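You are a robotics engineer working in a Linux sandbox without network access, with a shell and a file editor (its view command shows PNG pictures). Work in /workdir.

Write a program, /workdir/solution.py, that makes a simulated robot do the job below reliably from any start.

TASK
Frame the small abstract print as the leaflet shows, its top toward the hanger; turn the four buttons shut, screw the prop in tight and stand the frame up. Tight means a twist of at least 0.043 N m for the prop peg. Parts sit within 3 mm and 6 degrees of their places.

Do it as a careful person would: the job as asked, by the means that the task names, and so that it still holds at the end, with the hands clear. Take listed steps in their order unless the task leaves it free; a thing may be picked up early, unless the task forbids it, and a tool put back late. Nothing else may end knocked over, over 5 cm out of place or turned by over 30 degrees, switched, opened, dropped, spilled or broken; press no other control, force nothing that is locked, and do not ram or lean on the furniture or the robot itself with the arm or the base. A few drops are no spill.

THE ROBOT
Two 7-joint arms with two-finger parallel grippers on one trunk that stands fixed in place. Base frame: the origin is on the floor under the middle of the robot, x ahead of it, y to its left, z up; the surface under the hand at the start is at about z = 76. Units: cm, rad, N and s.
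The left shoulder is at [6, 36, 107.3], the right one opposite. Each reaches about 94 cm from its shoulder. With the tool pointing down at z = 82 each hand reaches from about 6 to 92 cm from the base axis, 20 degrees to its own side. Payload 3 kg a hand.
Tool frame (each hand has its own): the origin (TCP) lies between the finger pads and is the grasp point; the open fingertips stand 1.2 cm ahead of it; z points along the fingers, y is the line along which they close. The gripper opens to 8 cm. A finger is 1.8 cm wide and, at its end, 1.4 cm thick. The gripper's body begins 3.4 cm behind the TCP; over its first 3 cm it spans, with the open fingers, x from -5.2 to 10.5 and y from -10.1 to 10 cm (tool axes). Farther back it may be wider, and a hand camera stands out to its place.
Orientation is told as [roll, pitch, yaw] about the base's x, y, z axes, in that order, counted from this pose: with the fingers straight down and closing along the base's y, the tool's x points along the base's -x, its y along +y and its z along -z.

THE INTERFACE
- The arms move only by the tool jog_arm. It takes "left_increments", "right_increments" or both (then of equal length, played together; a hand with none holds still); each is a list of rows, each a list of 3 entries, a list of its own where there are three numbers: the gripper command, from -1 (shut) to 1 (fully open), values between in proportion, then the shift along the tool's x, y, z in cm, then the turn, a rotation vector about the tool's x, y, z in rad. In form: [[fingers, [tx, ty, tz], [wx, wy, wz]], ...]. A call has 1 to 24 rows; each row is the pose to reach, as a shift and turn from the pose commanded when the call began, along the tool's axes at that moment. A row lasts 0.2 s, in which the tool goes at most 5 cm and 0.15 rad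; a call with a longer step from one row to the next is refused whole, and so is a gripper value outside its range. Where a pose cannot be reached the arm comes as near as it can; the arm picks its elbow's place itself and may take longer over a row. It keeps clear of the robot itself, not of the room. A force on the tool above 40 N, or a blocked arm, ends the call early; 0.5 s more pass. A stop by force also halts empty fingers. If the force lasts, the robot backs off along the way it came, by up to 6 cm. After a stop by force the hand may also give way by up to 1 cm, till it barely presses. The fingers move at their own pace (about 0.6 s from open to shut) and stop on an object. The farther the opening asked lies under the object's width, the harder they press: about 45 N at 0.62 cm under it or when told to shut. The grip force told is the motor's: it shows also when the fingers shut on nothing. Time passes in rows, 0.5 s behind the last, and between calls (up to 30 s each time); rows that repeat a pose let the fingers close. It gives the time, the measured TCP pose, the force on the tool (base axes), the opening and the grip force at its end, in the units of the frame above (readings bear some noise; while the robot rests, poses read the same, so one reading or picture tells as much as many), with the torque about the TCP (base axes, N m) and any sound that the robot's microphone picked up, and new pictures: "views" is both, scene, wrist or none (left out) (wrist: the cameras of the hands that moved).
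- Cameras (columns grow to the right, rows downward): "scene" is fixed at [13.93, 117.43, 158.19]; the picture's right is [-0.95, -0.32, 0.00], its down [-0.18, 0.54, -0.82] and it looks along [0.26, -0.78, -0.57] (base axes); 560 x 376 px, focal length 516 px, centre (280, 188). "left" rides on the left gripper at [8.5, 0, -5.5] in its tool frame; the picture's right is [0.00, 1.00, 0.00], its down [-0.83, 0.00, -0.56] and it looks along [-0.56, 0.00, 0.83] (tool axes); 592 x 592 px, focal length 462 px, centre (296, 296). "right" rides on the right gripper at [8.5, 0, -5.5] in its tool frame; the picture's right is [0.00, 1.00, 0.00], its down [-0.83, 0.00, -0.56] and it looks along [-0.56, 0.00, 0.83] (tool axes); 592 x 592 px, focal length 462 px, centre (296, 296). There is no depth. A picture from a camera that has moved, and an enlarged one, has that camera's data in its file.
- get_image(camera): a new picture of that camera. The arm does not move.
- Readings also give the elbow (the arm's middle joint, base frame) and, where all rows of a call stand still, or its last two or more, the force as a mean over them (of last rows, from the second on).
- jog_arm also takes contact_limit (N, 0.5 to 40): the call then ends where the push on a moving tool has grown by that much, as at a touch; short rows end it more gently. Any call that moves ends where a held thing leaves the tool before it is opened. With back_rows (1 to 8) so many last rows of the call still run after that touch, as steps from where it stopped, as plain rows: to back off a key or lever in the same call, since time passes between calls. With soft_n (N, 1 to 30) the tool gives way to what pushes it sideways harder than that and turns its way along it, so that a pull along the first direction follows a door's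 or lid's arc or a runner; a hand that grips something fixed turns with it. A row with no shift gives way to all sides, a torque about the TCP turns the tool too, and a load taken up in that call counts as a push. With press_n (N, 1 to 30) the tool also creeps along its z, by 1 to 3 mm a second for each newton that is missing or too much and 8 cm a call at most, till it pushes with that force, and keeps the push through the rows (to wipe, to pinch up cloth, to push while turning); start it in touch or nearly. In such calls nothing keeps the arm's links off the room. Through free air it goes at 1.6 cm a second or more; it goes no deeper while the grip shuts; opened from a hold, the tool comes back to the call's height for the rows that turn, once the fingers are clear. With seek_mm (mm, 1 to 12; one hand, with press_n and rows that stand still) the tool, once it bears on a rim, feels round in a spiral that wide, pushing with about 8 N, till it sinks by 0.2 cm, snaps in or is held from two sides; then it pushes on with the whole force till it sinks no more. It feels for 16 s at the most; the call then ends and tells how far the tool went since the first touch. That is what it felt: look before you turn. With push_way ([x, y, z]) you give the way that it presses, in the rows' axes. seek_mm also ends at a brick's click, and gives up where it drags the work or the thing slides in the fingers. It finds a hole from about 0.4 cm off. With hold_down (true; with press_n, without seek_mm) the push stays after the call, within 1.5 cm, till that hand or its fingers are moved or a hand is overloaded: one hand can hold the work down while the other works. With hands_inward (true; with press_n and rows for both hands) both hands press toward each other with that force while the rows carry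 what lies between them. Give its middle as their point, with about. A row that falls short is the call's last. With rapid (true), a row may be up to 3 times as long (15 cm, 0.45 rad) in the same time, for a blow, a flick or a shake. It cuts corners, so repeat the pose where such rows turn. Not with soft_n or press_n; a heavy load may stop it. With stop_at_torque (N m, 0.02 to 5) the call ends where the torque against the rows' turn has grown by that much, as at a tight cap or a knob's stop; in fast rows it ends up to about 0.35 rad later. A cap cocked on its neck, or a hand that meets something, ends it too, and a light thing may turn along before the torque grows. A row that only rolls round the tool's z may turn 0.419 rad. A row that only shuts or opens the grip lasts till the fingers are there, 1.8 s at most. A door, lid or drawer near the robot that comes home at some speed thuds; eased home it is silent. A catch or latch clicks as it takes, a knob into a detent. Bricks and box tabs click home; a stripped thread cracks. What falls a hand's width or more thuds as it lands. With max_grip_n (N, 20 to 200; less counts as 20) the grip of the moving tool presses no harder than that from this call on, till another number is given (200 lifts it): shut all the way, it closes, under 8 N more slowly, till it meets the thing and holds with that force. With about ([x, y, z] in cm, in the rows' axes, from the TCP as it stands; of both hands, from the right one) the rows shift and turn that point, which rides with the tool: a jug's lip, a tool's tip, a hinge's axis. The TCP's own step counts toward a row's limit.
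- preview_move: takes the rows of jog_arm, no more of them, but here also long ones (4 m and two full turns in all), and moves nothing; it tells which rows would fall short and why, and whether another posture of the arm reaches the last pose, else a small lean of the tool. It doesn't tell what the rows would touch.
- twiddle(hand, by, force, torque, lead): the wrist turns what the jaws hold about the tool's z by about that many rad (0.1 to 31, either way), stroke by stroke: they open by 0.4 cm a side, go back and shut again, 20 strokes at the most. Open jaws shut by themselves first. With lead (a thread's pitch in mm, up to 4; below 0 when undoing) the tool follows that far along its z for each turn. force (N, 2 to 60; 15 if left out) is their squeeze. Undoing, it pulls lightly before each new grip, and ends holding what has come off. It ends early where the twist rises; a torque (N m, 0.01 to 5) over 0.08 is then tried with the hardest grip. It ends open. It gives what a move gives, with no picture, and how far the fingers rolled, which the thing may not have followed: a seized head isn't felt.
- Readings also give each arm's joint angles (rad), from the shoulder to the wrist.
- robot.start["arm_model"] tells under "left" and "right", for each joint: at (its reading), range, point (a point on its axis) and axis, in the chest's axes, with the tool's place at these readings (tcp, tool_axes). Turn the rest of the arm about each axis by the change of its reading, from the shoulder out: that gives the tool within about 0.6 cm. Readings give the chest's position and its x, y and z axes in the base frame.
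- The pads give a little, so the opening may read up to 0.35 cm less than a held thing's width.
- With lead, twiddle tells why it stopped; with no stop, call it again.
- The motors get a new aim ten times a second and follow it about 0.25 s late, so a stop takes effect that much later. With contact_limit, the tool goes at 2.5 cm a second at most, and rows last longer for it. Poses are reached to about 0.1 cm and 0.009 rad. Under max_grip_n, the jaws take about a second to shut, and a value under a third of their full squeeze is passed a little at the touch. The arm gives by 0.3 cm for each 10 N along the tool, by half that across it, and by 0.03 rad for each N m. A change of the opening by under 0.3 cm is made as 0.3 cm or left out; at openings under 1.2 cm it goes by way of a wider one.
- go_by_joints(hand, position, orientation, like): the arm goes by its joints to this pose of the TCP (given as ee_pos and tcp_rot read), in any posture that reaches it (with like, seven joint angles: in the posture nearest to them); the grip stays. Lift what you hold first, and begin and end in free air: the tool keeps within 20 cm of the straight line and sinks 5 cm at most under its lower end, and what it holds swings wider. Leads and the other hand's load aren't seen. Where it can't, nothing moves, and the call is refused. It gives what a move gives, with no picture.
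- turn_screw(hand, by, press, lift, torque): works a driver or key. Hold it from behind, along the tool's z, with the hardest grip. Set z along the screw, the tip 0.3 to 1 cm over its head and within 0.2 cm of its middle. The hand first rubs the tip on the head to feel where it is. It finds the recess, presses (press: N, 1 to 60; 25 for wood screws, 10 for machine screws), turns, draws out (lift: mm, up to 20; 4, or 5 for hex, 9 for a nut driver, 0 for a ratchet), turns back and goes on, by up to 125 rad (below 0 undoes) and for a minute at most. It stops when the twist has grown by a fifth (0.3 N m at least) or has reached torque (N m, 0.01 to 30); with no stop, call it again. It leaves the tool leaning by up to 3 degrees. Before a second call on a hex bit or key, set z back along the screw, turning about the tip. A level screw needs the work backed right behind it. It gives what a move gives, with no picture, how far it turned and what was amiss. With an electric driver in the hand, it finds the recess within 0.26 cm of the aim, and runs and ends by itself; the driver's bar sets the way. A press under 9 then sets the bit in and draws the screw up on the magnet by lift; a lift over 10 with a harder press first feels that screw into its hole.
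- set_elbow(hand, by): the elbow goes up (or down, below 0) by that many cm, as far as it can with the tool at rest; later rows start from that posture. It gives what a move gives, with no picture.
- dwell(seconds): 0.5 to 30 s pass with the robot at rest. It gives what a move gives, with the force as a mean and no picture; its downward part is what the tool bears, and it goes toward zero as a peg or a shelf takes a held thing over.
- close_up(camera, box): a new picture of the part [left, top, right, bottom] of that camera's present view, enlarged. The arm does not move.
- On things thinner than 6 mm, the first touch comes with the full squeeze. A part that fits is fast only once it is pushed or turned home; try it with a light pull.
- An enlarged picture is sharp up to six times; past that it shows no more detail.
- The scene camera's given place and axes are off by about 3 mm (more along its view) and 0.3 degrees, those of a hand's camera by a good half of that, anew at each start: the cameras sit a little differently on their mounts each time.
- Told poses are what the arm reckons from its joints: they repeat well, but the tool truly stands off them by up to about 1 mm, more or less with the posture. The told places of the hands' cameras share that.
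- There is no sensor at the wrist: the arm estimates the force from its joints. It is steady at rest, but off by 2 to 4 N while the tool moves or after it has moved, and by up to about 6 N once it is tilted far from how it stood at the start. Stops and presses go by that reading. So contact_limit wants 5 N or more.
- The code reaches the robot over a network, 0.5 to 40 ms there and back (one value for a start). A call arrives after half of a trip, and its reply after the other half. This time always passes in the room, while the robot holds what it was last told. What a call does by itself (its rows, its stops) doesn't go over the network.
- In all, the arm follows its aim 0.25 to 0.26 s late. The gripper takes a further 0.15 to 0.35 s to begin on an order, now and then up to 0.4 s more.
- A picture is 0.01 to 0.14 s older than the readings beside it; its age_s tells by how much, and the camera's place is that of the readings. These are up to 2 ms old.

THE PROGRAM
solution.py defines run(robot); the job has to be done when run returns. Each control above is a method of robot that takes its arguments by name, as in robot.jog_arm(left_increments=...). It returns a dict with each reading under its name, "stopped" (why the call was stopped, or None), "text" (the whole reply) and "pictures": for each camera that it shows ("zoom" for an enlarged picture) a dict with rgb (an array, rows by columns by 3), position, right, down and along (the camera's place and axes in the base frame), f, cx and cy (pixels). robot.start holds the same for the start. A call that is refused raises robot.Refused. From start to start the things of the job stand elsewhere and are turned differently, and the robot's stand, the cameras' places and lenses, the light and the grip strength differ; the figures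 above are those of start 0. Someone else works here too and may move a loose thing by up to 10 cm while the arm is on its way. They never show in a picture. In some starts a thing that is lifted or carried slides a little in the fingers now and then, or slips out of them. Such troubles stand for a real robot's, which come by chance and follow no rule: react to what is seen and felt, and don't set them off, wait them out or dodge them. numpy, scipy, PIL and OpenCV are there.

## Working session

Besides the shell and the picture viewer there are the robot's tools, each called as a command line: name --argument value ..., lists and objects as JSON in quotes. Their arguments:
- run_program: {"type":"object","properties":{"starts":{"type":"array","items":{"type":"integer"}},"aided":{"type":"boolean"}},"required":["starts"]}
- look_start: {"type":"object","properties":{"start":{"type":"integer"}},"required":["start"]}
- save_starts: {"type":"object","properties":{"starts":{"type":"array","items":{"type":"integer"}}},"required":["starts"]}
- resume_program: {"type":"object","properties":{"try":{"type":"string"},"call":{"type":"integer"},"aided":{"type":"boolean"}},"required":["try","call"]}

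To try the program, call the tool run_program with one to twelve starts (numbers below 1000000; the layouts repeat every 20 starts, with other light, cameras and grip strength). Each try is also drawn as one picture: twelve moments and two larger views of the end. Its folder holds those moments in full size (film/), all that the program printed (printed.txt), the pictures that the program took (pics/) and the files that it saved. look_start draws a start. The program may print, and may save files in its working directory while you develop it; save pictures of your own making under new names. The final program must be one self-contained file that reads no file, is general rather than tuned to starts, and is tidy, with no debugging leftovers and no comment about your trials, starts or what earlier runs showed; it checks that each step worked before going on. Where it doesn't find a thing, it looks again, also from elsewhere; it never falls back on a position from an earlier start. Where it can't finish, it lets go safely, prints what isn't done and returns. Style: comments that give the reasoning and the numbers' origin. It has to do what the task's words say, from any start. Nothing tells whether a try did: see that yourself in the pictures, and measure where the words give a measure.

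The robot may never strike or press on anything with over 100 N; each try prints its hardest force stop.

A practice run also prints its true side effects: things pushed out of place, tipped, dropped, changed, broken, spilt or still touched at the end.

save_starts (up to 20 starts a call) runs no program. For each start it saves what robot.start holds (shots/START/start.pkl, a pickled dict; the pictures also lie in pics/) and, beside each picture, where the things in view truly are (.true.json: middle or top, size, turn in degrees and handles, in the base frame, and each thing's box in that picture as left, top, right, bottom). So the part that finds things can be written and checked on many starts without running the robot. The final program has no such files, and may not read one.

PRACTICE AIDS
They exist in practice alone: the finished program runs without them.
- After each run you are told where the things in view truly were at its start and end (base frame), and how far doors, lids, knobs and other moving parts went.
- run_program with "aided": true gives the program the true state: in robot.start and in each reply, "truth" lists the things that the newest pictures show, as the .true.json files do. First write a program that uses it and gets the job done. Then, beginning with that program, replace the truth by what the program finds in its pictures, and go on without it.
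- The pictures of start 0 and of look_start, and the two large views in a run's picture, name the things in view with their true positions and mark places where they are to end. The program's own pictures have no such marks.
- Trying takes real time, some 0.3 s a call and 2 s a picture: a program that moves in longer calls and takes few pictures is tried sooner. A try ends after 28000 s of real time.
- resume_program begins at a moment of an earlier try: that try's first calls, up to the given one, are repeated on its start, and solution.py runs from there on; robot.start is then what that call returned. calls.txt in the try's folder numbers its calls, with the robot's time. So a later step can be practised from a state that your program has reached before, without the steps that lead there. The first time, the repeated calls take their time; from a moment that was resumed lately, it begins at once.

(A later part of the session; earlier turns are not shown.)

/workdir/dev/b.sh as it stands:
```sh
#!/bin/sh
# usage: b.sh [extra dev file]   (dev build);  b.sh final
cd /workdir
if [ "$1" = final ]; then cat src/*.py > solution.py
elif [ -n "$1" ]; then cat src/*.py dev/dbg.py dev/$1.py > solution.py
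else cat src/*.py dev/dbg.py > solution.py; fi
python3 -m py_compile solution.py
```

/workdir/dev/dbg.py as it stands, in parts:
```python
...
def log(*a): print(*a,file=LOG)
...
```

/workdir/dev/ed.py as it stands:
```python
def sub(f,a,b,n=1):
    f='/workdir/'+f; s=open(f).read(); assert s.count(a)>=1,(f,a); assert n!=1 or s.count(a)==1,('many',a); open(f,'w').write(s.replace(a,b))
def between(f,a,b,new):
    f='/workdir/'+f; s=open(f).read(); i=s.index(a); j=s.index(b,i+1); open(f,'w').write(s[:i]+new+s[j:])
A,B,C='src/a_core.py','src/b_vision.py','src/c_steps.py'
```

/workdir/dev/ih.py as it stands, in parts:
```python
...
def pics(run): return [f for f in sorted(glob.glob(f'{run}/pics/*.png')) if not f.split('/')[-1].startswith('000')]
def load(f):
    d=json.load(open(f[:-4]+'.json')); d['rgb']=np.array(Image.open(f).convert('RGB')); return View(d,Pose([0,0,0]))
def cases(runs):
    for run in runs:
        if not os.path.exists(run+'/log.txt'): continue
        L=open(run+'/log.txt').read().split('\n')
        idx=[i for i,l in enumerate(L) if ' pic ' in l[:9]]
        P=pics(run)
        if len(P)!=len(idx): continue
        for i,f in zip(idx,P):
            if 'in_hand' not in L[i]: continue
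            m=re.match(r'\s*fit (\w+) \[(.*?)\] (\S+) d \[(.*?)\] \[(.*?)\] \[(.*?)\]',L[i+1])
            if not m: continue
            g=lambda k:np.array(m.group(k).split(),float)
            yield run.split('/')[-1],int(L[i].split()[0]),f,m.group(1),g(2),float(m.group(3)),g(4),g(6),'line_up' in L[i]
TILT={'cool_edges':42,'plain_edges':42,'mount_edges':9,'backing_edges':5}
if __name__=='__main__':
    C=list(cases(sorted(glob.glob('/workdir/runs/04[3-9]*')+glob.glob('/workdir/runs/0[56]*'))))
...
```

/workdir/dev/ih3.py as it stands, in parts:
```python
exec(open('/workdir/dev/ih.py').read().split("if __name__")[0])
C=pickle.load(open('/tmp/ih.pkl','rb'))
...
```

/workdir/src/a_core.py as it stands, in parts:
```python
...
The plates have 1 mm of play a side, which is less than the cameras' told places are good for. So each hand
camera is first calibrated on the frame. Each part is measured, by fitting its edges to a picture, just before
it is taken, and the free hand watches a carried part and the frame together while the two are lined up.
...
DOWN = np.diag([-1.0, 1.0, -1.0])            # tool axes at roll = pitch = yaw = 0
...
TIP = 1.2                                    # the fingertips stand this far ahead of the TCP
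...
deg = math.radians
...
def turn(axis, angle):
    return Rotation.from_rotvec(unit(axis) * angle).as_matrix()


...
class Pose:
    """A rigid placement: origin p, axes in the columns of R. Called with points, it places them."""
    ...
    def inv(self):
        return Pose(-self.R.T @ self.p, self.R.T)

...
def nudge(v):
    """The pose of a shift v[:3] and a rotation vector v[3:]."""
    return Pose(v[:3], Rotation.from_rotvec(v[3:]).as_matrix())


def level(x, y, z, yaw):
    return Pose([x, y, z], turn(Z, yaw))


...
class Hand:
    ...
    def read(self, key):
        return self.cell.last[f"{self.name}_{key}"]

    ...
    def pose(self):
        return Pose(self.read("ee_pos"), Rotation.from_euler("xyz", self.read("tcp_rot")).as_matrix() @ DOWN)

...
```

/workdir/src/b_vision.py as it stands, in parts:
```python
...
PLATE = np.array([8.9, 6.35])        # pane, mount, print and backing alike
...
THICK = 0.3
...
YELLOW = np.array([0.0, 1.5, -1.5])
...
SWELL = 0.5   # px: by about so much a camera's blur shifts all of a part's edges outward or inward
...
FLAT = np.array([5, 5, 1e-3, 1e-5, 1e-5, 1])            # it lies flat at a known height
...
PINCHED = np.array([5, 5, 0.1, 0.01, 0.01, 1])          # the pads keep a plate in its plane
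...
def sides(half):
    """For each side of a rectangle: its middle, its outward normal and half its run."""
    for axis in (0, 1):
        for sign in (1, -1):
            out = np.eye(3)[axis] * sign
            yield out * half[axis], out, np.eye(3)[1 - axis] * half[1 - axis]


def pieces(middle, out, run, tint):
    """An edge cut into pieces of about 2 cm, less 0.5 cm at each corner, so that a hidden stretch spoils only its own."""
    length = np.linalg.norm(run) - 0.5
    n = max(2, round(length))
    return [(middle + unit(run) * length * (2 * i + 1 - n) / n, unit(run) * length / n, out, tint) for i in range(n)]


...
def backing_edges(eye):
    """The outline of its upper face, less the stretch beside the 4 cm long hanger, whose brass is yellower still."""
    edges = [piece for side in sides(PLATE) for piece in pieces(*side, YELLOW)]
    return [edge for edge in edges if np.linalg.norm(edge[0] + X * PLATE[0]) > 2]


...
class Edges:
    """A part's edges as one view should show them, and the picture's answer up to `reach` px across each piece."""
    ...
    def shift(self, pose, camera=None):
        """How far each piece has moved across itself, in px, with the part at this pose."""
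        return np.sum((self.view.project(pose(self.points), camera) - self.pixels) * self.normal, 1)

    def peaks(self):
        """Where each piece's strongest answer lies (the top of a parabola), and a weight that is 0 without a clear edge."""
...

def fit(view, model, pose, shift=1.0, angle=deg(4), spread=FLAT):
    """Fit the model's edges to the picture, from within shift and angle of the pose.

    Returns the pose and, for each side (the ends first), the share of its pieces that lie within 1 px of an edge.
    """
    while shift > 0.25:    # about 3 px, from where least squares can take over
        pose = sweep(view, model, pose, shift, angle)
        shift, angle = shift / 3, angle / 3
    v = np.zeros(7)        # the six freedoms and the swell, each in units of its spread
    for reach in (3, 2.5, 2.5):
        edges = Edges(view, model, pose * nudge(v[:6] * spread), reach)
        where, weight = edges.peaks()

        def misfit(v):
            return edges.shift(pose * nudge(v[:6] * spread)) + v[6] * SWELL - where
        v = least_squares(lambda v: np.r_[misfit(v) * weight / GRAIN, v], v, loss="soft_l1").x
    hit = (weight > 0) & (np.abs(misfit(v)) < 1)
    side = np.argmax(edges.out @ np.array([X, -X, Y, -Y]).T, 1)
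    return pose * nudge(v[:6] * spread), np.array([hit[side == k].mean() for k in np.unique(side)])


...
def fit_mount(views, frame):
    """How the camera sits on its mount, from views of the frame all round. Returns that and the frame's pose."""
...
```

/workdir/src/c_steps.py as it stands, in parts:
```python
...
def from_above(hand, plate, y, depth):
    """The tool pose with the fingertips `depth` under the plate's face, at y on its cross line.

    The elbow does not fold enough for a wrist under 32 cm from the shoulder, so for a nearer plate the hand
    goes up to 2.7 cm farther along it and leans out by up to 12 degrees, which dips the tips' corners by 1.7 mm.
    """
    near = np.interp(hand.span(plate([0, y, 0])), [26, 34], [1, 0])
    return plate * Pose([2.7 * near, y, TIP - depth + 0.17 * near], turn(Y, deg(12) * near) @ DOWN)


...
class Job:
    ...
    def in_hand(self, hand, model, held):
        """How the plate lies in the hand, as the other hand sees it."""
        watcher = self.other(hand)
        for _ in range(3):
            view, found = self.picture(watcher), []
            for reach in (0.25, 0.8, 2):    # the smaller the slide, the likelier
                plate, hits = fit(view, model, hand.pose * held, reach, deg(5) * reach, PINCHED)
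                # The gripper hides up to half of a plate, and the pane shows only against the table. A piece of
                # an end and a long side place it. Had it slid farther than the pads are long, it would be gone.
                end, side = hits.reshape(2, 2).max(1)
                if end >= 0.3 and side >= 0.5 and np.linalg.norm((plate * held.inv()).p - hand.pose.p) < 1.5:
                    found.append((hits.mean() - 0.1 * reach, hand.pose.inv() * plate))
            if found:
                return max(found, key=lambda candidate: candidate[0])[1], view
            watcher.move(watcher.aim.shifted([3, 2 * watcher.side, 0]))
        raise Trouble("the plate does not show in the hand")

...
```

```bash
cd /workdir && awk '/put_backing/{f=1} /turn_buttons/{exit} f' runs/063_start73/log.txt | sed 's/  */ /g' | sed 's/ q \[.*\]//' | cut -c1-130 | sed -n 14,75p
```

```text
208 pic right look_down<measure<measure_frame
 fit frame_edges [34.66 9.26 78.2 ] -1.92 d [-0.34 -0.01 0. ] [ 0. -0. 0.1] [1. 1. 0.94 1. ]
209 r jog look_down<measure [ 34.07 -28.46 103.92] F [0.7 0.7 0.3] w 8.0 
211 pic right look_down<measure<measure_plate
 fit plain_edges [ 31.68 -28.56 78.9 ] -0.26 d [ 0.01 -0.12 0. ] [ 0. -0. 0.05] [1. 1. 1. 1.]
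212 r jog put_backing [ 38.87 -28.6 81.87] F [-0.3 -0.6 -0.6] w 3.99 
213 r jog put_backing [ 38.94 -28.57 80.37] F [ 0.4 0.5 -0.6] w 3.99 
214 r jog put_backing [ 38.95 -28.57 80.37] F [0.6 0.5 0.4] w 1.97 
 T backing [31.5, -28.6, 83.9] 90.0 3 [82.7, 85.0]
215 r jog put_backing [ 38.9 -28.61 85.36] F [ 1.4 -1.3 -0.8] w 1.97 
216 l jog measure<measure_frame [ 35.26 25.62 101.23] F [ 2. 0.4 -0.9] w 7.62 
218 pic left measure<measure_frame<watch_frame
 fit frame_edges [34.66 9.3 78.2 ] -1.75 d [ 0. 0.04 -0. ] [ 0. -0. 0.17] [1. 1. 1. 0.9]
 T backing [34.6, 9.6, 84.7] 89.0 6 [83.0, 86.3]
219 r jog offer_up<put_backing [41.98 9.35 86.19] F [-0.3 -0.5 0.5] w 1.97 
221 pic left in_hand<offer_up<put_backing
 fit backing_edges [35.84 9.99 84.71] -1.39 d [ 1.14 0.37 -0.03] [ 0.39 -3.32 0.57] [0. 0. 1. 0.75]
 fit backing_edges [34.84 10.03 84.68] -1.64 d [ 0.15 0.37 -0.05] [ 0.07 -3.04 0.29] [0. 1. 1. 0.88]
 fit backing_edges [34.84 10.03 84.68] -1.64 d [ 0.15 0.37 -0.05] [ 0.06 -3.04 0.29] [0. 1. 1. 0.88]
 fit full_frame_edges [34.68 9.3 78.2 ] -1.66 d [ 0.02 -0. -0. ] [-0. -0. 0.1] [0.25 0.25 1. 0. ]
 still True [0.25 0.25 1. 0. ] [ 0.02 -0. -0. ] 0.10
 T backing [34.4, 9.1, 79.5] 88.0 5 [78.3, 80.7]
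222 r jog line_up<offer_up [41.84 8.85 80.64] F [-0.5 -0.2 -0.2] w 1.97 
224 pic left in_hand<line_up<offer_up
 fit backing_edges [34.64 9.53 79.52] -1.61 d [-0.05 -0.03 -0.03] [ 0.11 0.03 -0.02] [0. 0.75 1. 0.75]
 fit backing_edges [33.87 9.58 79.57] -1.41 d [-0.82 -0. 0.03] [ 0.68 -0.31 0.21] [0.67 0.25 1. 0.88]
 fit backing_edges [33.87 9.58 79.57] -1.42 d [-0.82 -0. 0.03] [ 0.69 -0.3 0.2 ] [0.67 0.25 1. 0.88]
 T backing [35.2, 9.1, 79.5] 88.0 4 [78.4, 80.6]
225 r jog line_up<offer_up [42.65 8.86 80.64] F [-0.1 -1.3 -0.6] w 1.97 
227 pic left in_hand<line_up<offer_up
 fit backing_edges [35.01 9.63 79.65] -1.63 d [0.33 0.02 0.05] [ 0.43 -0.25 0.15] [0.67 0. 1. 0.88]
 fit backing_edges [35.45 9.57 79.57] -1.94 d [ 0.78 -0.02 -0.02] [-0.19 0.04 -0.18] [0. 1. 1. 0.88]
 fit backing_edges [35.45 9.57 79.57] -1.94 d [ 0.78 -0.02 -0.02] [-0.19 0.04 -0.18] [0. 1. 1. 0.88]
 T backing [34.4, 9.2, 79.5] 88.0 4 [78.4, 80.6]
228 r jog line_up<offer_up [41.86 8.92 80.64] F [-1.8 0.1 -0.9] w 1.97 
230 pic left in_hand<line_up<offer_up
 fit backing_edges [34.72 9.62 79.57] -1.90 d [ 0.04 -0.01 -0.03] [-0.25 0.18 0.02] [0. 1. 1. 0.75]
 fit backing_edges [34.72 9.62 79.57] -1.90 d [ 0.04 -0.01 -0.03] [-0.25 0.18 0.02] [0. 1. 1. 0.75]
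 fit backing_edges [34.72 9.62 79.57] -1.90 d [ 0.04 -0.01 -0.03] [-0.24 0.18 0.02] [0. 1. 1. 0.75]
231 r jog line_up<offer_up [41.81 8.93 80.67] F [-1.8 -1.5 -0.5] w 1.97 
233 pic left in_hand<line_up<offer_up
 fit backing_edges [34.63 9.6 79.55] -1.98 d [-0.04 -0.05 -0.02] [ 0.06 0.1 -0.07] [0. 0.75 1. 0.75]
 fit backing_edges [34.63 9.6 79.55] -1.99 d [-0.03 -0.05 -0.02] [ 0.07 0.12 -0.08] [0. 0.75 1. 0.75]
 fit backing_edges [34.63 9.6 79.55] -1.99 d [-0.03 -0.05 -0.02] [ 0.07 0.12 -0.08] [0. 0.75 1. 0.75]
 fit full_frame_edges [34.67 9.3 78.2 ] -1.72 d [ 0.01 -0. -0. ] [0. 0. 0.04] [0. 1. 1. 0.6]
 still True [0. 1. 1. 0.6] [ 0.01 -0. -0. ] 0.04
 T frame [34.6, 8.9, 77.1] 88.0 0 [76.0, 78.3]
 T pane [34.5, 8.9, 77.1] -92.0 0 [77.0, 77.3]
 T mount [34.6, 9.0, 77.4] -92.0 0 [77.2, 77.5]
 T print [34.5, 8.8, 77.7] -92.0 180 [77.5, 77.8]
 T backing [34.4, 8.9, 78.7] 88.0 1 [77.8, 79.5]
234 r jog put_backing [41.82 8.63 79.54] F [-2.4 -4.3 7.8] w 1.97 
235 r jog put_backing [41.82 8.6 79.54] F [-0.1 -1.9 -0.4] w 3.99 
236 r jog put_backing [41.78 8.65 82.18] F [ 0.6 0.3 -0.3] w 3.99 
237 r jog feel<<genexpr> [39.18 9.17 80.01] F [-2.2 -0.1 1.1] w 7.58 
238 r jog feel<<genexpr> [39.15 9.16 79.5 ] F [-1.3 -3.3 0.4] w 7.58 stopped in row 11 (right hand): the force on the tool changed
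 feel 0.15
239 r jog feel<<genexpr> [30.14 9.49 79.94] F [-1.4 -1.3 -0.9] w 7.58 
240 r jog feel<<genexpr> [30.16 9.48 79.68] F [-0.4 -1.1 -0.5] w 7.58 stopped in row 6 (right hand): the force on the tool changed
 feel 0.33
 T backing [34.5, 8.9, 78.5] 88.0 0 [77.8, 79.1]
241 r jog settle<put_backing [30.26 9.64 79.4 ] F [-0.8 -4.4 3.4] w 7.58 
```

```bash
cd /workdir && awk '/put_mount/{f=1} /put_print/{exit} f' runs/063_start73/log.txt | sed 's/  */ /g' | sed 's/ q \[.*\]//' | cut -c1-130 | sed -n 5,50p
```

```text
 fit mount_edges [32.12 32.51 78.9 ] -0.56 d [-0.05 -0.05 -0. ] [ 0. 0. -0.02] [1. 1. 1. 1.]
118 l jog put_mount [34.8 38. 81.2] F [-0.1 -0.1 -1.8] w 3.15 
119 l jog put_mount [34.8 38.01 79.69] F [-1.5 0.5 0. ] w 3.15 
120 l jog put_mount [34.79 38.01 79.7 ] F [-2.2 0.5 -0.7] w 1.66 
 T mount [31.9, 32.5, 84.8] -91.0 0 [84.6, 84.9]
121 l jog put_mount [34.72 37.99 85.72] F [-0.5 -1.1 -2.3] w 1.66 
122 r jog measure<measure_frame [ 44.35 -6.4 101.2 ] F [-2.5 -2. -4.3] w 8.0 
124 pic right measure<measure_frame<watch_frame
 fit frame_edges [44.43 9.63 78.2 ] -0.36 d [-0.06 -0.38 0. ] [ 0. 0. -0.03] [1. 1. 0.9 1. ]
 T mount [44.2, 9.9, 84.4] -91.0 9 [83.3, 85.5]
125 l jog offer_up<put_mount [47.05 15.22 86.19] F [-1.5 -0.1 -2. ] w 1.66 
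127 pic right in_hand<offer_up<put_mount
 fit mount_edges [44.31 10.03 84.63] -0.79 d [-0.06 0.11 0.09] [-0.71 -0.03 -0.43] [0.7 0.6 0.79 0.86]
 fit mount_edges [44.31 10.03 84.63] -0.77 d [-0.05 0.11 0.09] [-0.74 0.05 -0.42] [0.7 0.6 0.86 0.86]
 fit mount_edges [44.31 10.03 84.63] -0.76 d [-0.05 0.11 0.09] [-0.74 0.06 -0.42] [0.7 0.6 0.86 0.86]
 fit full_frame_edges [44.44 9.62 78.2 ] -0.36 d [ 0.01 -0.01 0. ] [-0. -0. -0.] [0.38 0.25 0.6 1. ]
 still True [0.38 0.25 0.6 1. ] [ 0.01 -0.01 0. ] -0.00
 T mount [44.2, 9.7, 79.8] -91.0 9 [78.6, 81.0]
128 l jog line_up<offer_up [47.11 15.04 81.64] F [-1.5 1. 0.3] w 1.66 
130 pic right in_hand<line_up<offer_up
 fit mount_edges [44.39 9.86 79.98] -0.30 d [-0.02 -0.04 -0.06] [-0.15 0.67 0.28] [0.5 0.6 0.86 0.57]
 fit mount_edges [44.39 9.86 79.98] -0.30 d [-0.02 -0.04 -0.06] [-0.14 0.67 0.28] [0.5 0.6 0.86 0.57]
 fit mount_edges [44.39 9.86 79.98] -0.29 d [-0.02 -0.04 -0.06] [-0.15 0.69 0.28] [0.5 0.6 0.86 0.57]
 fit full_frame_edges [44.42 9.62 78.2 ] -0.33 d [-0.01 -0.01 0. ] [-0. 0. 0.03] [1. 1. 0. 1.]
 still True [1. 1. 0. 1.] [-0.01 -0.01 0. ] 0.03
 T frame [44.3, 9.1, 77.1] 89.0 0 [76.0, 78.3]
 T pane [44.2, 9.1, 77.1] -91.0 0 [77.0, 77.3]
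 T mount [44.3, 9.3, 78.6] -90.0 7 [77.6, 79.6]
131 l jog put_mount [47.14 14.71 80.22] F [-3.6 4.6 14.3] w 1.66 
 T mount [44.4, 9.3, 77.9] -90.0 4 [77.3, 78.5]
132 l jog put_mount [47.19 14.67 80.5 ] F [-1. 1.9 -1.7] w 3.15 
133 l jog put_mount [47.07 14.75 82.74] F [-0.7 0.1 -1.8] w 3.15 
134 l jog feel<<genexpr> [48.94 9.61 79.97] F [ 0.5 -0.6 -2. ] w 7.56 
135 l jog feel<<genexpr> [48.89 9.56 79.64] F [-0.5 2.3 0.3] w 7.56 stopped in row 8 (left hand): the force on the tool changed by
 feel 0.89
 T frame [44.9, 9.4, 77.1] 90.0 0 [76.0, 78.3]
 T pane [44.8, 9.4, 77.1] -90.0 0 [77.0, 77.3]
 T mount [44.9, 9.5, 77.4] -90.0 0 [77.3, 77.6]
136 l jog settle<put_mount [49.04 9.73 78.78] F [ 1.8 -2.5 5. ] w 7.56 
137 l jog settle<put_mount [48.94 9.86 88.45] F [-1.2 -0.6 -2.4] w 7.56 
139 r jog unwind<park [ 35.14 -36.06 116.74] F [ 0.8 -1.3 -0.8] w 8.0 
140 r go_ unwind<park [ 34.98 -35.97 116.73] F [-0.6 -0.9 -0.3] w 8.0 
141 r jog park<settle [ 34.96 -50. 116.67] F [-0.1 -1.4 -0.2] w 8.0 
142 l jog look_down<measure [ 46.94 9.61 103.92] F [-0.3 0.2 -1.9] w 7.56 
144 pic left look_down<measure<measure_frame
 fit frame_edges [45.04 9.6 78.2 ] -0.37 d [ 0.61 -0.03 0. ] [ 0. 0. -0.01] [1. 1. 1. 1.]
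```

```bash
cd /workdir && cat > /tmp/e.py <<'EOF'
exec(open('/workdir/dev/ed.py').read())
sub(B,'''    """The outline of its upper face, less the stretch beside the 4 cm long hanger, whose brass is yellower still."""
    edges = [piece for side in sides(PLATE) for piece in pieces(*side, YELLOW)]
''','''    """Its upper face's outline, less the end that the hand hides and the 4 cm beside the hanger, which is yellower still."""
    edges = [piece for middle, out, run in sides(PLATE) if out[0] < 1 for piece in pieces(middle, out, run, YELLOW)]
''')
sub(B,'''def fit(view, model, pose, shift=1.0, angle=deg(4), spread=FLAT):
    """Fit the model's edges to the picture, from within shift and angle of the pose.
''','''def fit(view, model, pose, shift=1.0, angle=deg(4), spread=FLAT, pivot=np.zeros(3)):
    """Fit the model's edges to the picture, from within shift and angle of the pose. The spreads count at the pivot.
''')
sub(B,'''    v = np.zeros(7)        # the six freedoms and the swell, each in units of its spread
    for reach in (3, 2.5, 2.5):
        edges = Edges(view, model, pose * nudge(v[:6] * spread), reach)
        where, weight = edges.peaks()

        def misfit(v):
            return edges.shift(pose * nudge(v[:6] * spread)) + v[6] * SWELL - where
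''','''    v = np.zeros(7)        # the six freedoms and the swell, each in units of its spread

    def moved(v):
        return pose * Pose(pivot) * nudge(v[:6] * spread) * Pose(-pivot)
    for reach in (3, 2.5, 2.5):
        edges = Edges(view, model, moved(v), reach)
        where, weight = edges.peaks()

        def misfit(v):
            return edges.shift(moved(v)) + v[6] * SWELL - where
''')
sub(B,'''    return pose * nudge(v[:6] * spread), np.array([hit[side == k]''','''    return moved(v), np.array([hit[side == k]''')
sub(C,'''reach, deg(5) * reach, PINCHED)''','''reach, deg(5) * reach, PINCHED, held.inv().p)''')
sub(C,'''                end, side = hits.reshape(2, 2).max(1)
''','''                end, side = hits[:-2].max(), hits[-2:].max()
''')
sub(C,'''    goes up to 2.7 cm farther along it and leans out by up to 12 degrees, which dips the tips' corners by 1.7 mm.
''','''    leans out by up to 15 degrees, which dips the tips' corners by 2 mm, and goes up to 1.5 cm farther along
    the plate. Any farther, a finger would come down on a button when the plate is laid in.
''')
sub(C,'''Pose([2.7 * near, y, TIP - depth + 0.17 * near], turn(Y, deg(12) * near) @ DOWN)''','''Pose([1.5 * near, y, TIP - depth + 0.2 * near], turn(Y, deg(15) * near) @ DOWN)''')
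EOF
python3 /tmp/e.py && cat > dev/ih4.py <<'EOF'
# in-hand fits with a calibrated camera, against truth: first look of each plate
exec(open('/workdir/dev/ih.py').read().split("if __name__")[0])
NAME={'cool_edges':'pane','plain_edges':'print','mount_edges':'mount','backing_edges':'backing'}
def nums(s): return np.array(s.replace(',',' ').split(),float)
def collect(run):
    L=open(run+'/log.txt').read().split('\n')
    idx=[i for i,l in enumerate(L) if ' pic ' in l[:9]]; P=pics(run)
    if len(P)!=len(idx): return
    pic=dict(zip(idx,P)); mounts={}
    for h in ('left','right'):
        c=[i for i in idx if 'calibrate' in L[i] and ' '+h+' ' in L[i] and 'find' not in L[i]]
        j=next(k for k in range(c[-1],c[-1]+4) if 'fit frame' in L[k])
        m=re.match(r'\s*fit \w+ \[(.*?)\] (\S+)',L[j]); p=nums(m.group(1))
        mounts[h]=fit_mount([load(pic[i]) for i in c],level(p[0],p[1],78.2,deg(float(m.group(2)))))[0]
    T={}; frame=None; tcp={}
    for i,l in enumerate(L):
        m=re.match(r'\s*T (\w+) \[(.*?)\] (\S+) (\S+) \[(.*?)\]',l)
        if m: T[m.group(1)]=(nums(m.group(2)),float(m.group(4)),nums(m.group(5)))
        m=re.match(r'\d+ ([lr]) jog \S+ \[(.*?)\]',l)
        if m: tcp[m.group(1)]=nums(m.group(2))
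        m=re.match(r'\s*fit frame_edges \[(.*?)\] (\S+)',l)
        if m: frame=(nums(m.group(1)),float(m.group(2)))
        if i in pic and 'in_hand' in l and 'line_up' not in l:
            m=re.match(r'\s*fit (\w+) \[(.*?)\] (\S+) d \[(.*?)\] \[(.*?)\]',L[i+1])
            name=m.group(1); h=l.split()[2]
            R=turn(Z,deg(frame[1]))@turn(X,deg(TILT[name]))
            guess=Pose(nums(m.group(2))-R@nums(m.group(4)),R)
            yield dict(run=run[14:],f=pic[i],mount=(mounts[h].p,mounts[h].R),name=name,guess=(guess.p,guess.R),tcp=tcp['l' if h=='right' else 'r'],T=T[NAME[name]],TF=T['frame'][0],frame=frame[0])
out=[]
for run in sorted(glob.glob('/workdir/runs/051*')+glob.glob('/workdir/runs/06*')):
    try: out+=list(collect(run))
    except Exception as e: print(run,repr(e))
pickle.dump(out,open('/tmp/ih4.pkl','wb')); print(len(out))
EOF
python3 dev/ih4.py; cat > dev/ih5.py <<'EOF'
exec(open('/workdir/dev/ih.py').read().split("if __name__")[0])
np.set_printoptions(precision=2,suppress=True,linewidth=200)
C=pickle.load(open('/tmp/ih4.pkl','rb'))
V={'old':(np.array([5,5,0.1,0.01,0.01,1]),0),'piv':(np.array([5,5,0.1,0.01,0.01,1]),1),'piv2':(np.array([5,5,0.05,0.02,0.02,1]),1),'piv4':(np.array([5,5,0.05,0.04,0.04,1]),1)}
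E={}
for c in C:
    v=load(c['f']); v.camera=v.told*Pose(*c['mount']); g=Pose(*c['guess']); m=globals()[c['name']]; row=[]
    for k,(sp,pv) in V.items():
        found=[]
        for reach in (0.25,0.8,2):
            r,hh=fit(v,m,g,reach,deg(5)*reach,sp,g.inv()(c['tcp'])*pv)
            if hh[:-2].max()>=0.3 and hh[-2:].max()>=0.5: found.append((hh.mean()-0.1*reach,r))
        if not found: row.append(np.full(4,np.nan)); continue
        r=max(found,key=lambda a:a[0])[1]
        corners=r([[sx*PLATE[0],sy*PLATE[1],z] for sx in(1,-1) for sy in(1,-1) for z in(0,-THICK)])
        mid=corners.mean(0)-c['frame']; tm=c['T'][0]-c['TF']
        e=np.r_[(mid-tm)[:2],corners[:,2].min()-c['T'][2][0],math.degrees(math.acos(r.R[2,2]))-c['T'][1]]
        row.append(e); E.setdefault((c['name'],k),[]).append(e)
    if np.nanmax(np.abs(np.array(row)[:,1:3]))>0.3 or np.isnan(row).any(): print(c['run'],c['name'],c['T'][1],*row)
for k,e in E.items(): print(k,len(e),'mean',np.mean(e,0),'sd',np.std(e,0),'max',np.abs(e).max(0))
EOF
python3 dev/ih5.py
```

```text
79
061_start73 cool_edges 47.0 [ 0.   -0.26  0.47 -2.69] [ 0.03 -0.09  0.12 -0.73] [ 0.02 -0.07  0.08 -0.54] [ 0.03 -0.07  0.03 -0.4 ]
063_start73 backing_edges 6.0 [ 0.09  0.24  0.35 -0.1 ] [-0.01  0.03 -0.02 -0.31] [-0.04  0.02 -0.04 -0.41] [-0.06  0.01 -0.06 -0.45]
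('cool_edges', 'old') 23 mean [-0.03 -0.    0.04  0.05] sd [0.06 0.08 0.11 0.67] max [0.13 0.26 0.47 2.69]
('cool_edges', 'piv') 23 mean [-0.02  0.01  0.02  0.12] sd [0.06 0.07 0.07 0.36] max [0.13 0.16 0.12 0.75]
('cool_edges', 'piv2') 23 mean [-0.02  0.02 -0.01  0.2 ] sd [0.06 0.07 0.08 0.38] max [0.14 0.16 0.18 0.72]
('cool_edges', 'piv4') 23 mean [-0.02  0.02 -0.02  0.22] sd [0.06 0.07 0.08 0.38] max [0.14 0.17 0.2  0.75]
('mount_edges', 'old') 19 mean [ 0.01  0.01  0.1  -0.5 ] sd [0.05 0.06 0.03 0.15] max [0.11 0.12 0.18 0.82]
('mount_edges', 'piv') 19 mean [ 0.01  0.01  0.11 -0.51] sd [0.05 0.06 0.03 0.15] max [0.11 0.12 0.18 0.83]
('mount_edges', 'piv2') 19 mean [ 0.01  0.01  0.11 -0.53] sd [0.05 0.06 0.03 0.15] max [0.11 0.12 0.18 0.75]
('mount_edges', 'piv4') 19 mean [ 0.01  0.01  0.1  -0.53] sd [0.05 0.06 0.04 0.15] max [0.12 0.12 0.18 0.77]
('plain_edges', 'old') 19 mean [ -0.01   0.     0.06 -95.78] sd [0.07 0.08 0.06 0.55] max [ 0.12  0.15  0.15 96.36]
('plain_edges', 'piv') 19 mean [ -0.01   0.     0.06 -95.79] sd [0.07 0.08 0.06 0.55] max [ 0.12  0.15  0.17 96.3 ]
('plain_edges', 'piv2') 19 mean [ -0.02   0.02   0.05 -95.78] sd [0.07 0.08 0.07 0.58] max [ 0.15  0.16  0.16 96.31]
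('plain_edges', 'piv4') 19 mean [ -0.02   0.02   0.04 -95.77] sd [0.07 0.08 0.07 0.59] max [ 0.15  0.16  0.16 96.32]
('backing_edges', 'old') 18 mean [ 0.04  0.11  0.06 -0.27] sd [0.07 0.07 0.09 0.17] max [0.19 0.24 0.35 0.62]
('backing_edges', 'piv') 18 mean [ 0.03  0.09  0.02 -0.3 ] sd [0.07 0.07 0.06 0.16] max [0.18 0.21 0.11 0.58]
('backing_edges', 'piv2') 18 mean [ 0.    0.07 -0.   -0.49] sd [0.07 0.08 0.08 0.3 ] max [0.15 0.21 0.15 1.  ]
('backing_edges', 'piv4') 18 mean [-0.01  0.07 -0.01 -0.57] sd [0.07 0.08 0.08 0.37] max [0.15 0.21 0.16 1.11]
```

```bash
cd /workdir && grep -n 'pivot=np.zeros\|held.inv().p)\|deg(15) \* near' src/*.py | cut -c1-120 && dev/b.sh final && python3 dev/lint.py && dev/b.sh && echo BUILT
```

```text
src/b_vision.py:225:def fit(view, model, pose, shift=1.0, angle=deg(4), spread=FLAT, pivot=np.zeros(3)):
src/c_steps.py:45:    return plate * Pose([1.5 * near, y, TIP - depth + 0.2 * near], turn(Y, deg(15) * near) @ DOWN)
src/c_steps.py:327:                plate, hits = fit(view, model, hand.pose * held, reach, deg(5) * reach, PINCHED, held
local unused backing_edges {'eye'}
self calls not methods: {'frame'}
lines 1302 longest 132
BUILT
```

run_program --starts '[73,72,57,49]' --aided true

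```text
start 73: the program ran to its end; ended at 687 s after 338 calls; force stops 0; side effects: none; picture: runs/064_start73/film.png
truly, at the start (base frame, cm): small photo frame middle [35.8, 12.1, 77.1], turned 75.0 degrees; small pane middle [32.1, 48.4, 78.7], turned -91.0 degrees; window mount middle [32.0, 32.4, 78.7], turned -91.0 degrees; small abstract print middle [31.6, -12.6, 78.7], turned -90.0 degrees; small backing board middle [31.5, -28.6, 79.2], turned 90.0 degrees; prop peg middle [44.4, -20.7, 80.7], turned -90.0 degrees; lower left turn button middle [39.8, 3.6, 78.6], turned to 0.0 degrees (shut 0.0, open 180.0); lower right turn button middle [41.5, 18.1, 78.6], turned to 0.0 degrees (shut 0.0, open 180.0); upper right turn button middle [31.3, 20.7, 78.6], turned to 0.0 degrees (shut 0.0, open 180.0); spray bottle trigger middle [47.4, 53.6, 98.5], turned to -0.0 degrees (shut 0.0, open 20.0); spray bottle middle [48.0, 50.0, 89.5], turned -80.0 degrees; sand abstract print middle [65.7, -13.3, 76.0], its own corners [[51.5, -1.9, 76.0], [50.2, -22.9, 76.0], [79.9, -24.6, 76.0], [81.1, -3.7, 76.0]], 100% lying open; kitten print middle [65.9, -13.1, 76.1], its own corners [[51.6, -1.9, 76.1], [50.5, -22.9, 76.1], [80.1, -24.4, 76.1], [81.2, -3.4, 76.1]], 100% lying open; rust abstract print middle [66.1, -13.0, 76.1], its own corners [[51.7, -1.9, 76.1], [50.7, -22.9, 76.1], [80.4, -24.2, 76.1], [81.4, -3.2, 76.1]], 100% lying open; print board middle [34.1, -20.7, 77.6], turned -90.0 degrees; dry-wipe marker middle [52.6, 39.6, 76.9], turned -108.0 degrees
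truly, at the end (base frame, cm): small photo frame middle [46.2, 8.1, 86.3], turned 90.0 degrees; small pane middle [46.2, 8.1, 86.2], turned -90.0 degrees; window mount middle [46.5, 8.1, 86.1], turned -90.0 degrees; small abstract print middle [46.8, 8.1, 86.0], turned -90.0 degrees; small backing board middle [47.6, 8.0, 85.9], turned 90.0 degrees; prop peg middle [49.2, 8.1, 77.7], turned -85.0 degrees; spray bottle trigger middle [47.4, 53.6, 98.5], turned to -0.0 degrees (shut 0.0, open 20.0); spray bottle middle [48.0, 50.0, 89.5], turned -80.0 degrees; pane board middle [32.1, 40.4, 77.3], turned -91.0 degrees; dry-wipe marker middle [52.6, 39.6, 76.9], turned -108.0 degrees
truly, parts that move: lower left turn button turns from 0 (shut) to 180 (open) degrees: 0 at the start, 0 to 89.2 on the way, 89.2 at the end; lower right turn button turns from 0 (shut) to 180 (open) degrees: 0 at the start, 0 to 91.9 on the way, 91.9 at the end; upper right turn button turns from 0 (shut) to 180 (open) degrees: 0 at the start, 0 to 92.3 on the way, 92.3 at the end; spray bottle trigger turns from 0 (shut) to 20 (open) degrees: -0 at the start, -0 to -0 on the way, -0 at the end; upper left turn button turns from 0 (shut) to 180 (open) degrees: 0 at the start, 0 to 89.4 on the way, 89.4 at the end; left table drawer slides from 0 (shut) to 340 (open) mm: 0 at the start, 0 to 0 on the way, 0 at the end; right table drawer slides from 0 (shut) to 340 (open) mm: 0 at the start, 0 to 0 on the way, 0 at the end
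The print is framed and the frame stands.
draw(0.0 0.7) pinch1.44 ih(-0.0 -0.8)  0.05 0.03  0.04 0.03 draw(-1.3 0.7) pinch1.48 REFUSED ih(0.3 -0.2)  0.02 0.02  0.04 0.02 b-2 b-0 b1 b1 pm0.05 pm0.01 tilt 38/0.74 tilt 109/0.82

start 72: the program ran to its end; ended at 708 s after 343 calls; force stops 0; side effects: none; picture: runs/064_start72/film.png
truly, at the start (base frame, cm): small photo frame middle [37.4, 17.0, 77.1], turned 89.0 degrees; small pane middle [32.2, 51.1, 78.7], turned -90.0 degrees; window mount middle [32.1, 35.1, 78.7], turned -90.0 degrees; small abstract print middle [31.0, -4.3, 78.7], turned -92.0 degrees; prop peg middle [43.5, -12.8, 80.7], turned -92.0 degrees; spray bottle trigger middle [47.4, 58.6, 98.5], turned to -0.0 degrees (shut 0.0, open 20.0); spray bottle middle [48.0, 55.0, 89.5], turned -80.0 degrees; dry-wipe marker middle [52.6, 44.6, 76.9], turned -108.0 degrees; lower left turn button middle [43.3, 9.7, 78.6], turned to 0.0 degrees (shut 0.0, open 180.0); marker cap middle [57.5, 43.0, 76.9], turned -108.0 degrees; tumbler middle [63.0, 46.0, 80.6], turned -90.0 degrees; print board middle [33.2, -12.4, 77.6], turned -92.0 degrees; sand abstract print middle [65.6, -8.3, 76.0], its own corners [[51.5, 3.1, 76.0], [50.2, -17.9, 76.0], [79.8, -19.7, 76.0], [81.1, 1.3, 76.0]], 100% lying open; kitten print middle [65.9, -8.2, 76.1], its own corners [[51.6, 3.1, 76.1], [50.5, -17.9, 76.1], [80.1, -19.4, 76.1], [81.2, 1.5, 76.1]], 100% lying open; rust abstract print middle [66.1, -8.1, 76.1], its own corners [[51.7, 3.1, 76.1], [50.7, -17.9, 76.1], [80.4, -19.2, 76.1], [81.4, 1.8, 76.1]], 100% lying open; upper left turn button middle [32.8, 9.8, 78.6], turned to 0.0 degrees (shut 0.0, open 180.0)
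truly, at the end (base frame, cm): small photo frame middle [45.4, 14.1, 86.3], turned 90.0 degrees; small pane middle [45.4, 14.1, 86.2], turned -90.0 degrees; window mount middle [45.7, 14.1, 86.1], turned -90.0 degrees; small abstract print middle [45.9, 14.2, 86.0], turned -90.0 degrees; small backing board middle [46.8, 14.1, 85.9], turned 90.0 degrees; prop peg middle [48.4, 14.1, 77.7], turned -85.0 degrees; spray bottle trigger middle [47.4, 58.6, 98.5], turned to -0.0 degrees (shut 0.0, open 20.0); spray bottle middle [48.0, 55.0, 89.5], turned -80.0 degrees; pane board middle [32.1, 43.1, 77.3], turned -90.0 degrees; upper right turn button middle [48.6, 20.3, 91.0], turned to 91.9 degrees (shut 0.0, open 180.0); dry-wipe marker middle [52.6, 44.6, 76.9], turned -108.0 degrees
truly, parts that move: spray bottle trigger turns from 0 (shut) to 20 (open) degrees: -0 at the start, -0 to -0 on the way, -0 at the end; lower left turn button turns from 0 (shut) to 180 (open) degrees: 0 at the start, 0 to 91.4 on the way, 91.4 at the end; upper left turn button turns from 0 (shut) to 180 (open) degrees: 0 at the start, 0 to 91.6 on the way, 91.6 at the end; lower right turn button turns from 0 (shut) to 180 (open) degrees: 0 at the start, 0 to 91.6 on the way, 91.6 at the end; upper right turn button turns from 0 (shut) to 180 (open) degrees: 0 at the start, 0 to 91.9 on the way, 91.9 at the end; desk lamp switch slides from 0 (shut) to 2 (open) mm: -0 at the start, -0 to -0 on the way, -0 at the end; left table drawer slides from 0 (shut) to 340 (open) mm: 0 at the start, 0 to 0 on the way, 0 at the end
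The print is framed and the frame stands.
draw(0.0 0.7) pinch1.45  0.03 0.03  0.01 0.01 draw(-1.6 0.8) pinch1.44 REFUSED ih(-0.1 -0.9)  -0.01 0.02  -0.05 -0.08 b-2 b-1 b-1 b-0 pm0.05 pm0.03 tilt 37/0.66 tilt 109/0.71

start 57: the program ran to its end; ended at 699 s after 355 calls; force stops 0; side effects: none; picture: runs/064_start57/film.png
truly, at the start (base frame, cm): small photo frame middle [31.9, 1.5, 77.1], turned -87.0 degrees; small pane middle [30.7, 35.1, 78.7], turned -91.0 degrees; window mount middle [30.5, 19.1, 78.7], turned -91.0 degrees; small abstract print middle [31.9, -16.0, 78.7], turned -92.0 degrees; small backing board middle [31.4, -31.9, 79.2], turned 88.0 degrees; prop peg middle [44.3, -24.2, 80.7], turned -92.0 degrees; spray bottle trigger middle [47.4, 43.6, 98.5], turned to -0.0 degrees (shut 0.0, open 20.0); spray bottle middle [48.0, 40.0, 89.5], turned -80.0 degrees; upper left turn button middle [36.1, 8.9, 78.6], turned to 0.0 degrees (shut 0.0, open 180.0); sand abstract print middle [65.6, -23.3, 76.0], its own corners [[51.4, -11.9, 76.0], [50.2, -32.9, 76.0], [79.8, -34.7, 76.0], [81.1, -13.7, 76.0]], 100% lying open; kitten print middle [65.8, -23.2, 76.1], its own corners [[51.6, -11.9, 76.1], [50.5, -32.9, 76.1], [80.1, -34.4, 76.1], [81.2, -13.5, 76.1]], 100% lying open; rust abstract print middle [66.1, -23.1, 76.1], its own corners [[51.7, -11.9, 76.1], [50.7, -32.9, 76.1], [80.4, -34.2, 76.1], [81.4, -13.2, 76.1]], 100% lying open; dry-wipe marker middle [52.6, 29.6, 76.9], turned -108.0 degrees; checked cloth middle [54.9, -38.2, 76.6], its own corners [[61.4, -42.8, 76.5], [63.1, -45.6, 76.3], [63.6, -45.0, 76.1], [55.2, -37.1, 77.0]], 26% lying open; marker cap middle [57.5, 28.0, 76.9], turned -108.0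 degrees; pane board middle [30.6, 27.1, 77.3], turned -91.0 degrees
truly, at the end (base frame, cm): small photo frame middle [46.0, 1.4, 86.3], turned 90.0 degrees; small pane middle [46.0, 1.4, 86.2], turned -90.0 degrees; window mount middle [46.2, 1.5, 86.1], turned -90.0 degrees; small abstract print middle [46.5, 1.5, 86.0], turned -90.0 degrees; small backing board middle [47.3, 1.5, 86.0], turned 90.0 degrees; prop peg middle [48.9, 1.5, 77.7], turned -85.0 degrees; spray bottle trigger middle [47.4, 43.6, 98.5], turned to -0.0 degrees (shut 0.0, open 20.0); spray bottle middle [48.0, 40.0, 89.5], turned -80.0 degrees
truly, parts that move: spray bottle trigger turns from 0 (shut) to 20 (open) degrees: -0 at the start, -0 to -0 on the way, -0 at the end; upper left turn button turns from 0 (shut) to 180 (open) degrees: 0 at the start, 0 to 91.3 on the way, 91.3 at the end; lower left turn button turns from 0 (shut) to 180 (open) degrees: 0 at the start, 0 to 90.8 on the way, 90.8 at the end; upper right turn button turns from 0 (shut) to 180 (open) degrees: 0 at the start, 0 to 92.4 on the way, 92.4 at the end; lower right turn button turns from 0 (shut) to 180 (open) degrees: 0 at the start, 0 to 91.7 on the way, 91.7 at the end; left table drawer slides from 0 (shut) to 340 (open) mm: 0 at the start, 0 to 0 on the way, 0 at the end
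The print is framed and the frame stands.
draw(0.0 0.7) pinch1.47  0.04 0.04  0.01 0.02 draw(-1.5 0.8) pinch1.46  0.03 0.02  0.03 0.02 b-0 b1 b1 b1 pm0.23 pm0.11 pm0.02 pm0.01 tilt 39/0.73 tilt 109/0.86

start 49: the program ran to its end; ended at 740 s after 363 calls; force stops 0; side effects: none; picture: runs/064_start49/film.png
truly, at the start (base frame, cm): small photo frame middle [74.2, 5.7, 77.1], turned 87.0 degrees; small pane middle [66.0, 40.4, 78.7], turned -85.0 degrees; window mount middle [67.4, 24.5, 78.7], turned -85.0 degrees; small abstract print middle [66.4, -13.5, 78.7], turned -87.0 degrees; small backing board middle [67.4, -29.4, 79.2], turned 93.0 degrees; prop peg middle [79.6, -20.9, 80.7], turned -87.0 degrees; print board middle [69.4, -21.3, 77.6], turned -87.0 degrees; pane board middle [66.7, 32.4, 77.3], turned -85.0 degrees; upper right turn button middle [68.0, 13.2, 78.6], turned to 0.0 degrees (shut 0.0, open 180.0); spray bottle trigger middle [82.4, 48.6, 98.5], turned to -0.0 degrees (shut 0.0, open 20.0); checked cloth middle [89.8, -33.2, 76.6], its own corners [[96.4, -37.8, 76.5], [98.1, -40.6, 76.3], [98.6, -40.0, 76.1], [90.2, -32.1, 76.9]], 26% lying open; upper left turn button middle [69.3, -1.3, 78.6], turned to 0.0 degrees (shut 0.0, open 180.0); lower right turn button middle [78.5, 12.7, 78.6], turned to 0.0 degrees (shut 0.0, open 180.0); spray bottle middle [83.0, 45.0, 89.5], turned -80.0 degrees; lower left turn button middle [79.8, -1.8, 78.6], turned to 0.0 degrees (shut 0.0, open 180.0); dry-wipe marker middle [87.6, 34.6, 76.9], turned -108.0 degrees
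truly, at the end (base frame, cm): small photo frame middle [75.4, 4.6, 86.3], turned 90.0 degrees; small pane middle [75.3, 4.7, 86.2], turned -90.0 degrees; window mount middle [75.6, 4.7, 86.1], turned -90.0 degrees; small abstract print middle [75.9, 4.7, 86.0], turned -90.0 degrees; small backing board middle [76.7, 4.7, 86.0], turned 90.0 degrees; prop peg middle [78.3, 4.7, 77.7], turned -85.0 degrees
truly, parts that move: upper right turn button turns from 0 (shut) to 180 (open) degrees: 0 at the start, 0 to 90.8 on the way, 90.8 at the end; spray bottle trigger turns from 0 (shut) to 20 (open) degrees: -0 at the start, -0 to -0 on the way, -0 at the end; upper left turn button turns from 0 (shut) to 180 (open) degrees: 0 at the start, 0 to 89.3 on the way, 89.3 at the end; lower right turn button turns from 0 (shut) to 180 (open) degrees: 0 at the start, 0 to 92 on the way, 92 at the end; lower left turn button turns from 0 (shut) to 180 (open) degrees: 0 at the start, 0 to 87.4 on the way, 87.4 at the end; left table drawer slides from 0 (shut) to 340 (open) mm: 0 at the start, 0 to 0 on the way, 0 at the end; right table drawer slides from 0 (shut) to 340 (open) mm: 0 at the start, 0 to 0 on the way, 0 at the end
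31 SHORT right [ 72.7  14.6 102.9] [ 68.7  11.8 104.3]  can: row 8 (row 8: the arm is stretched; short by 0.8 cm and 0.07 rad)']
The print is framed and the frame stands.
draw(-0.1 0.7) pinch1.42  0.04 0.05  0.04 0.06 draw(-1.1 0.6) pinch1.42  0.04 0.03  0.03 0.03 b-1 b3 b6 b6 pm0.19 pm0.02 pm0.03 tilt 39/0.87 tilt 109/0.81
```

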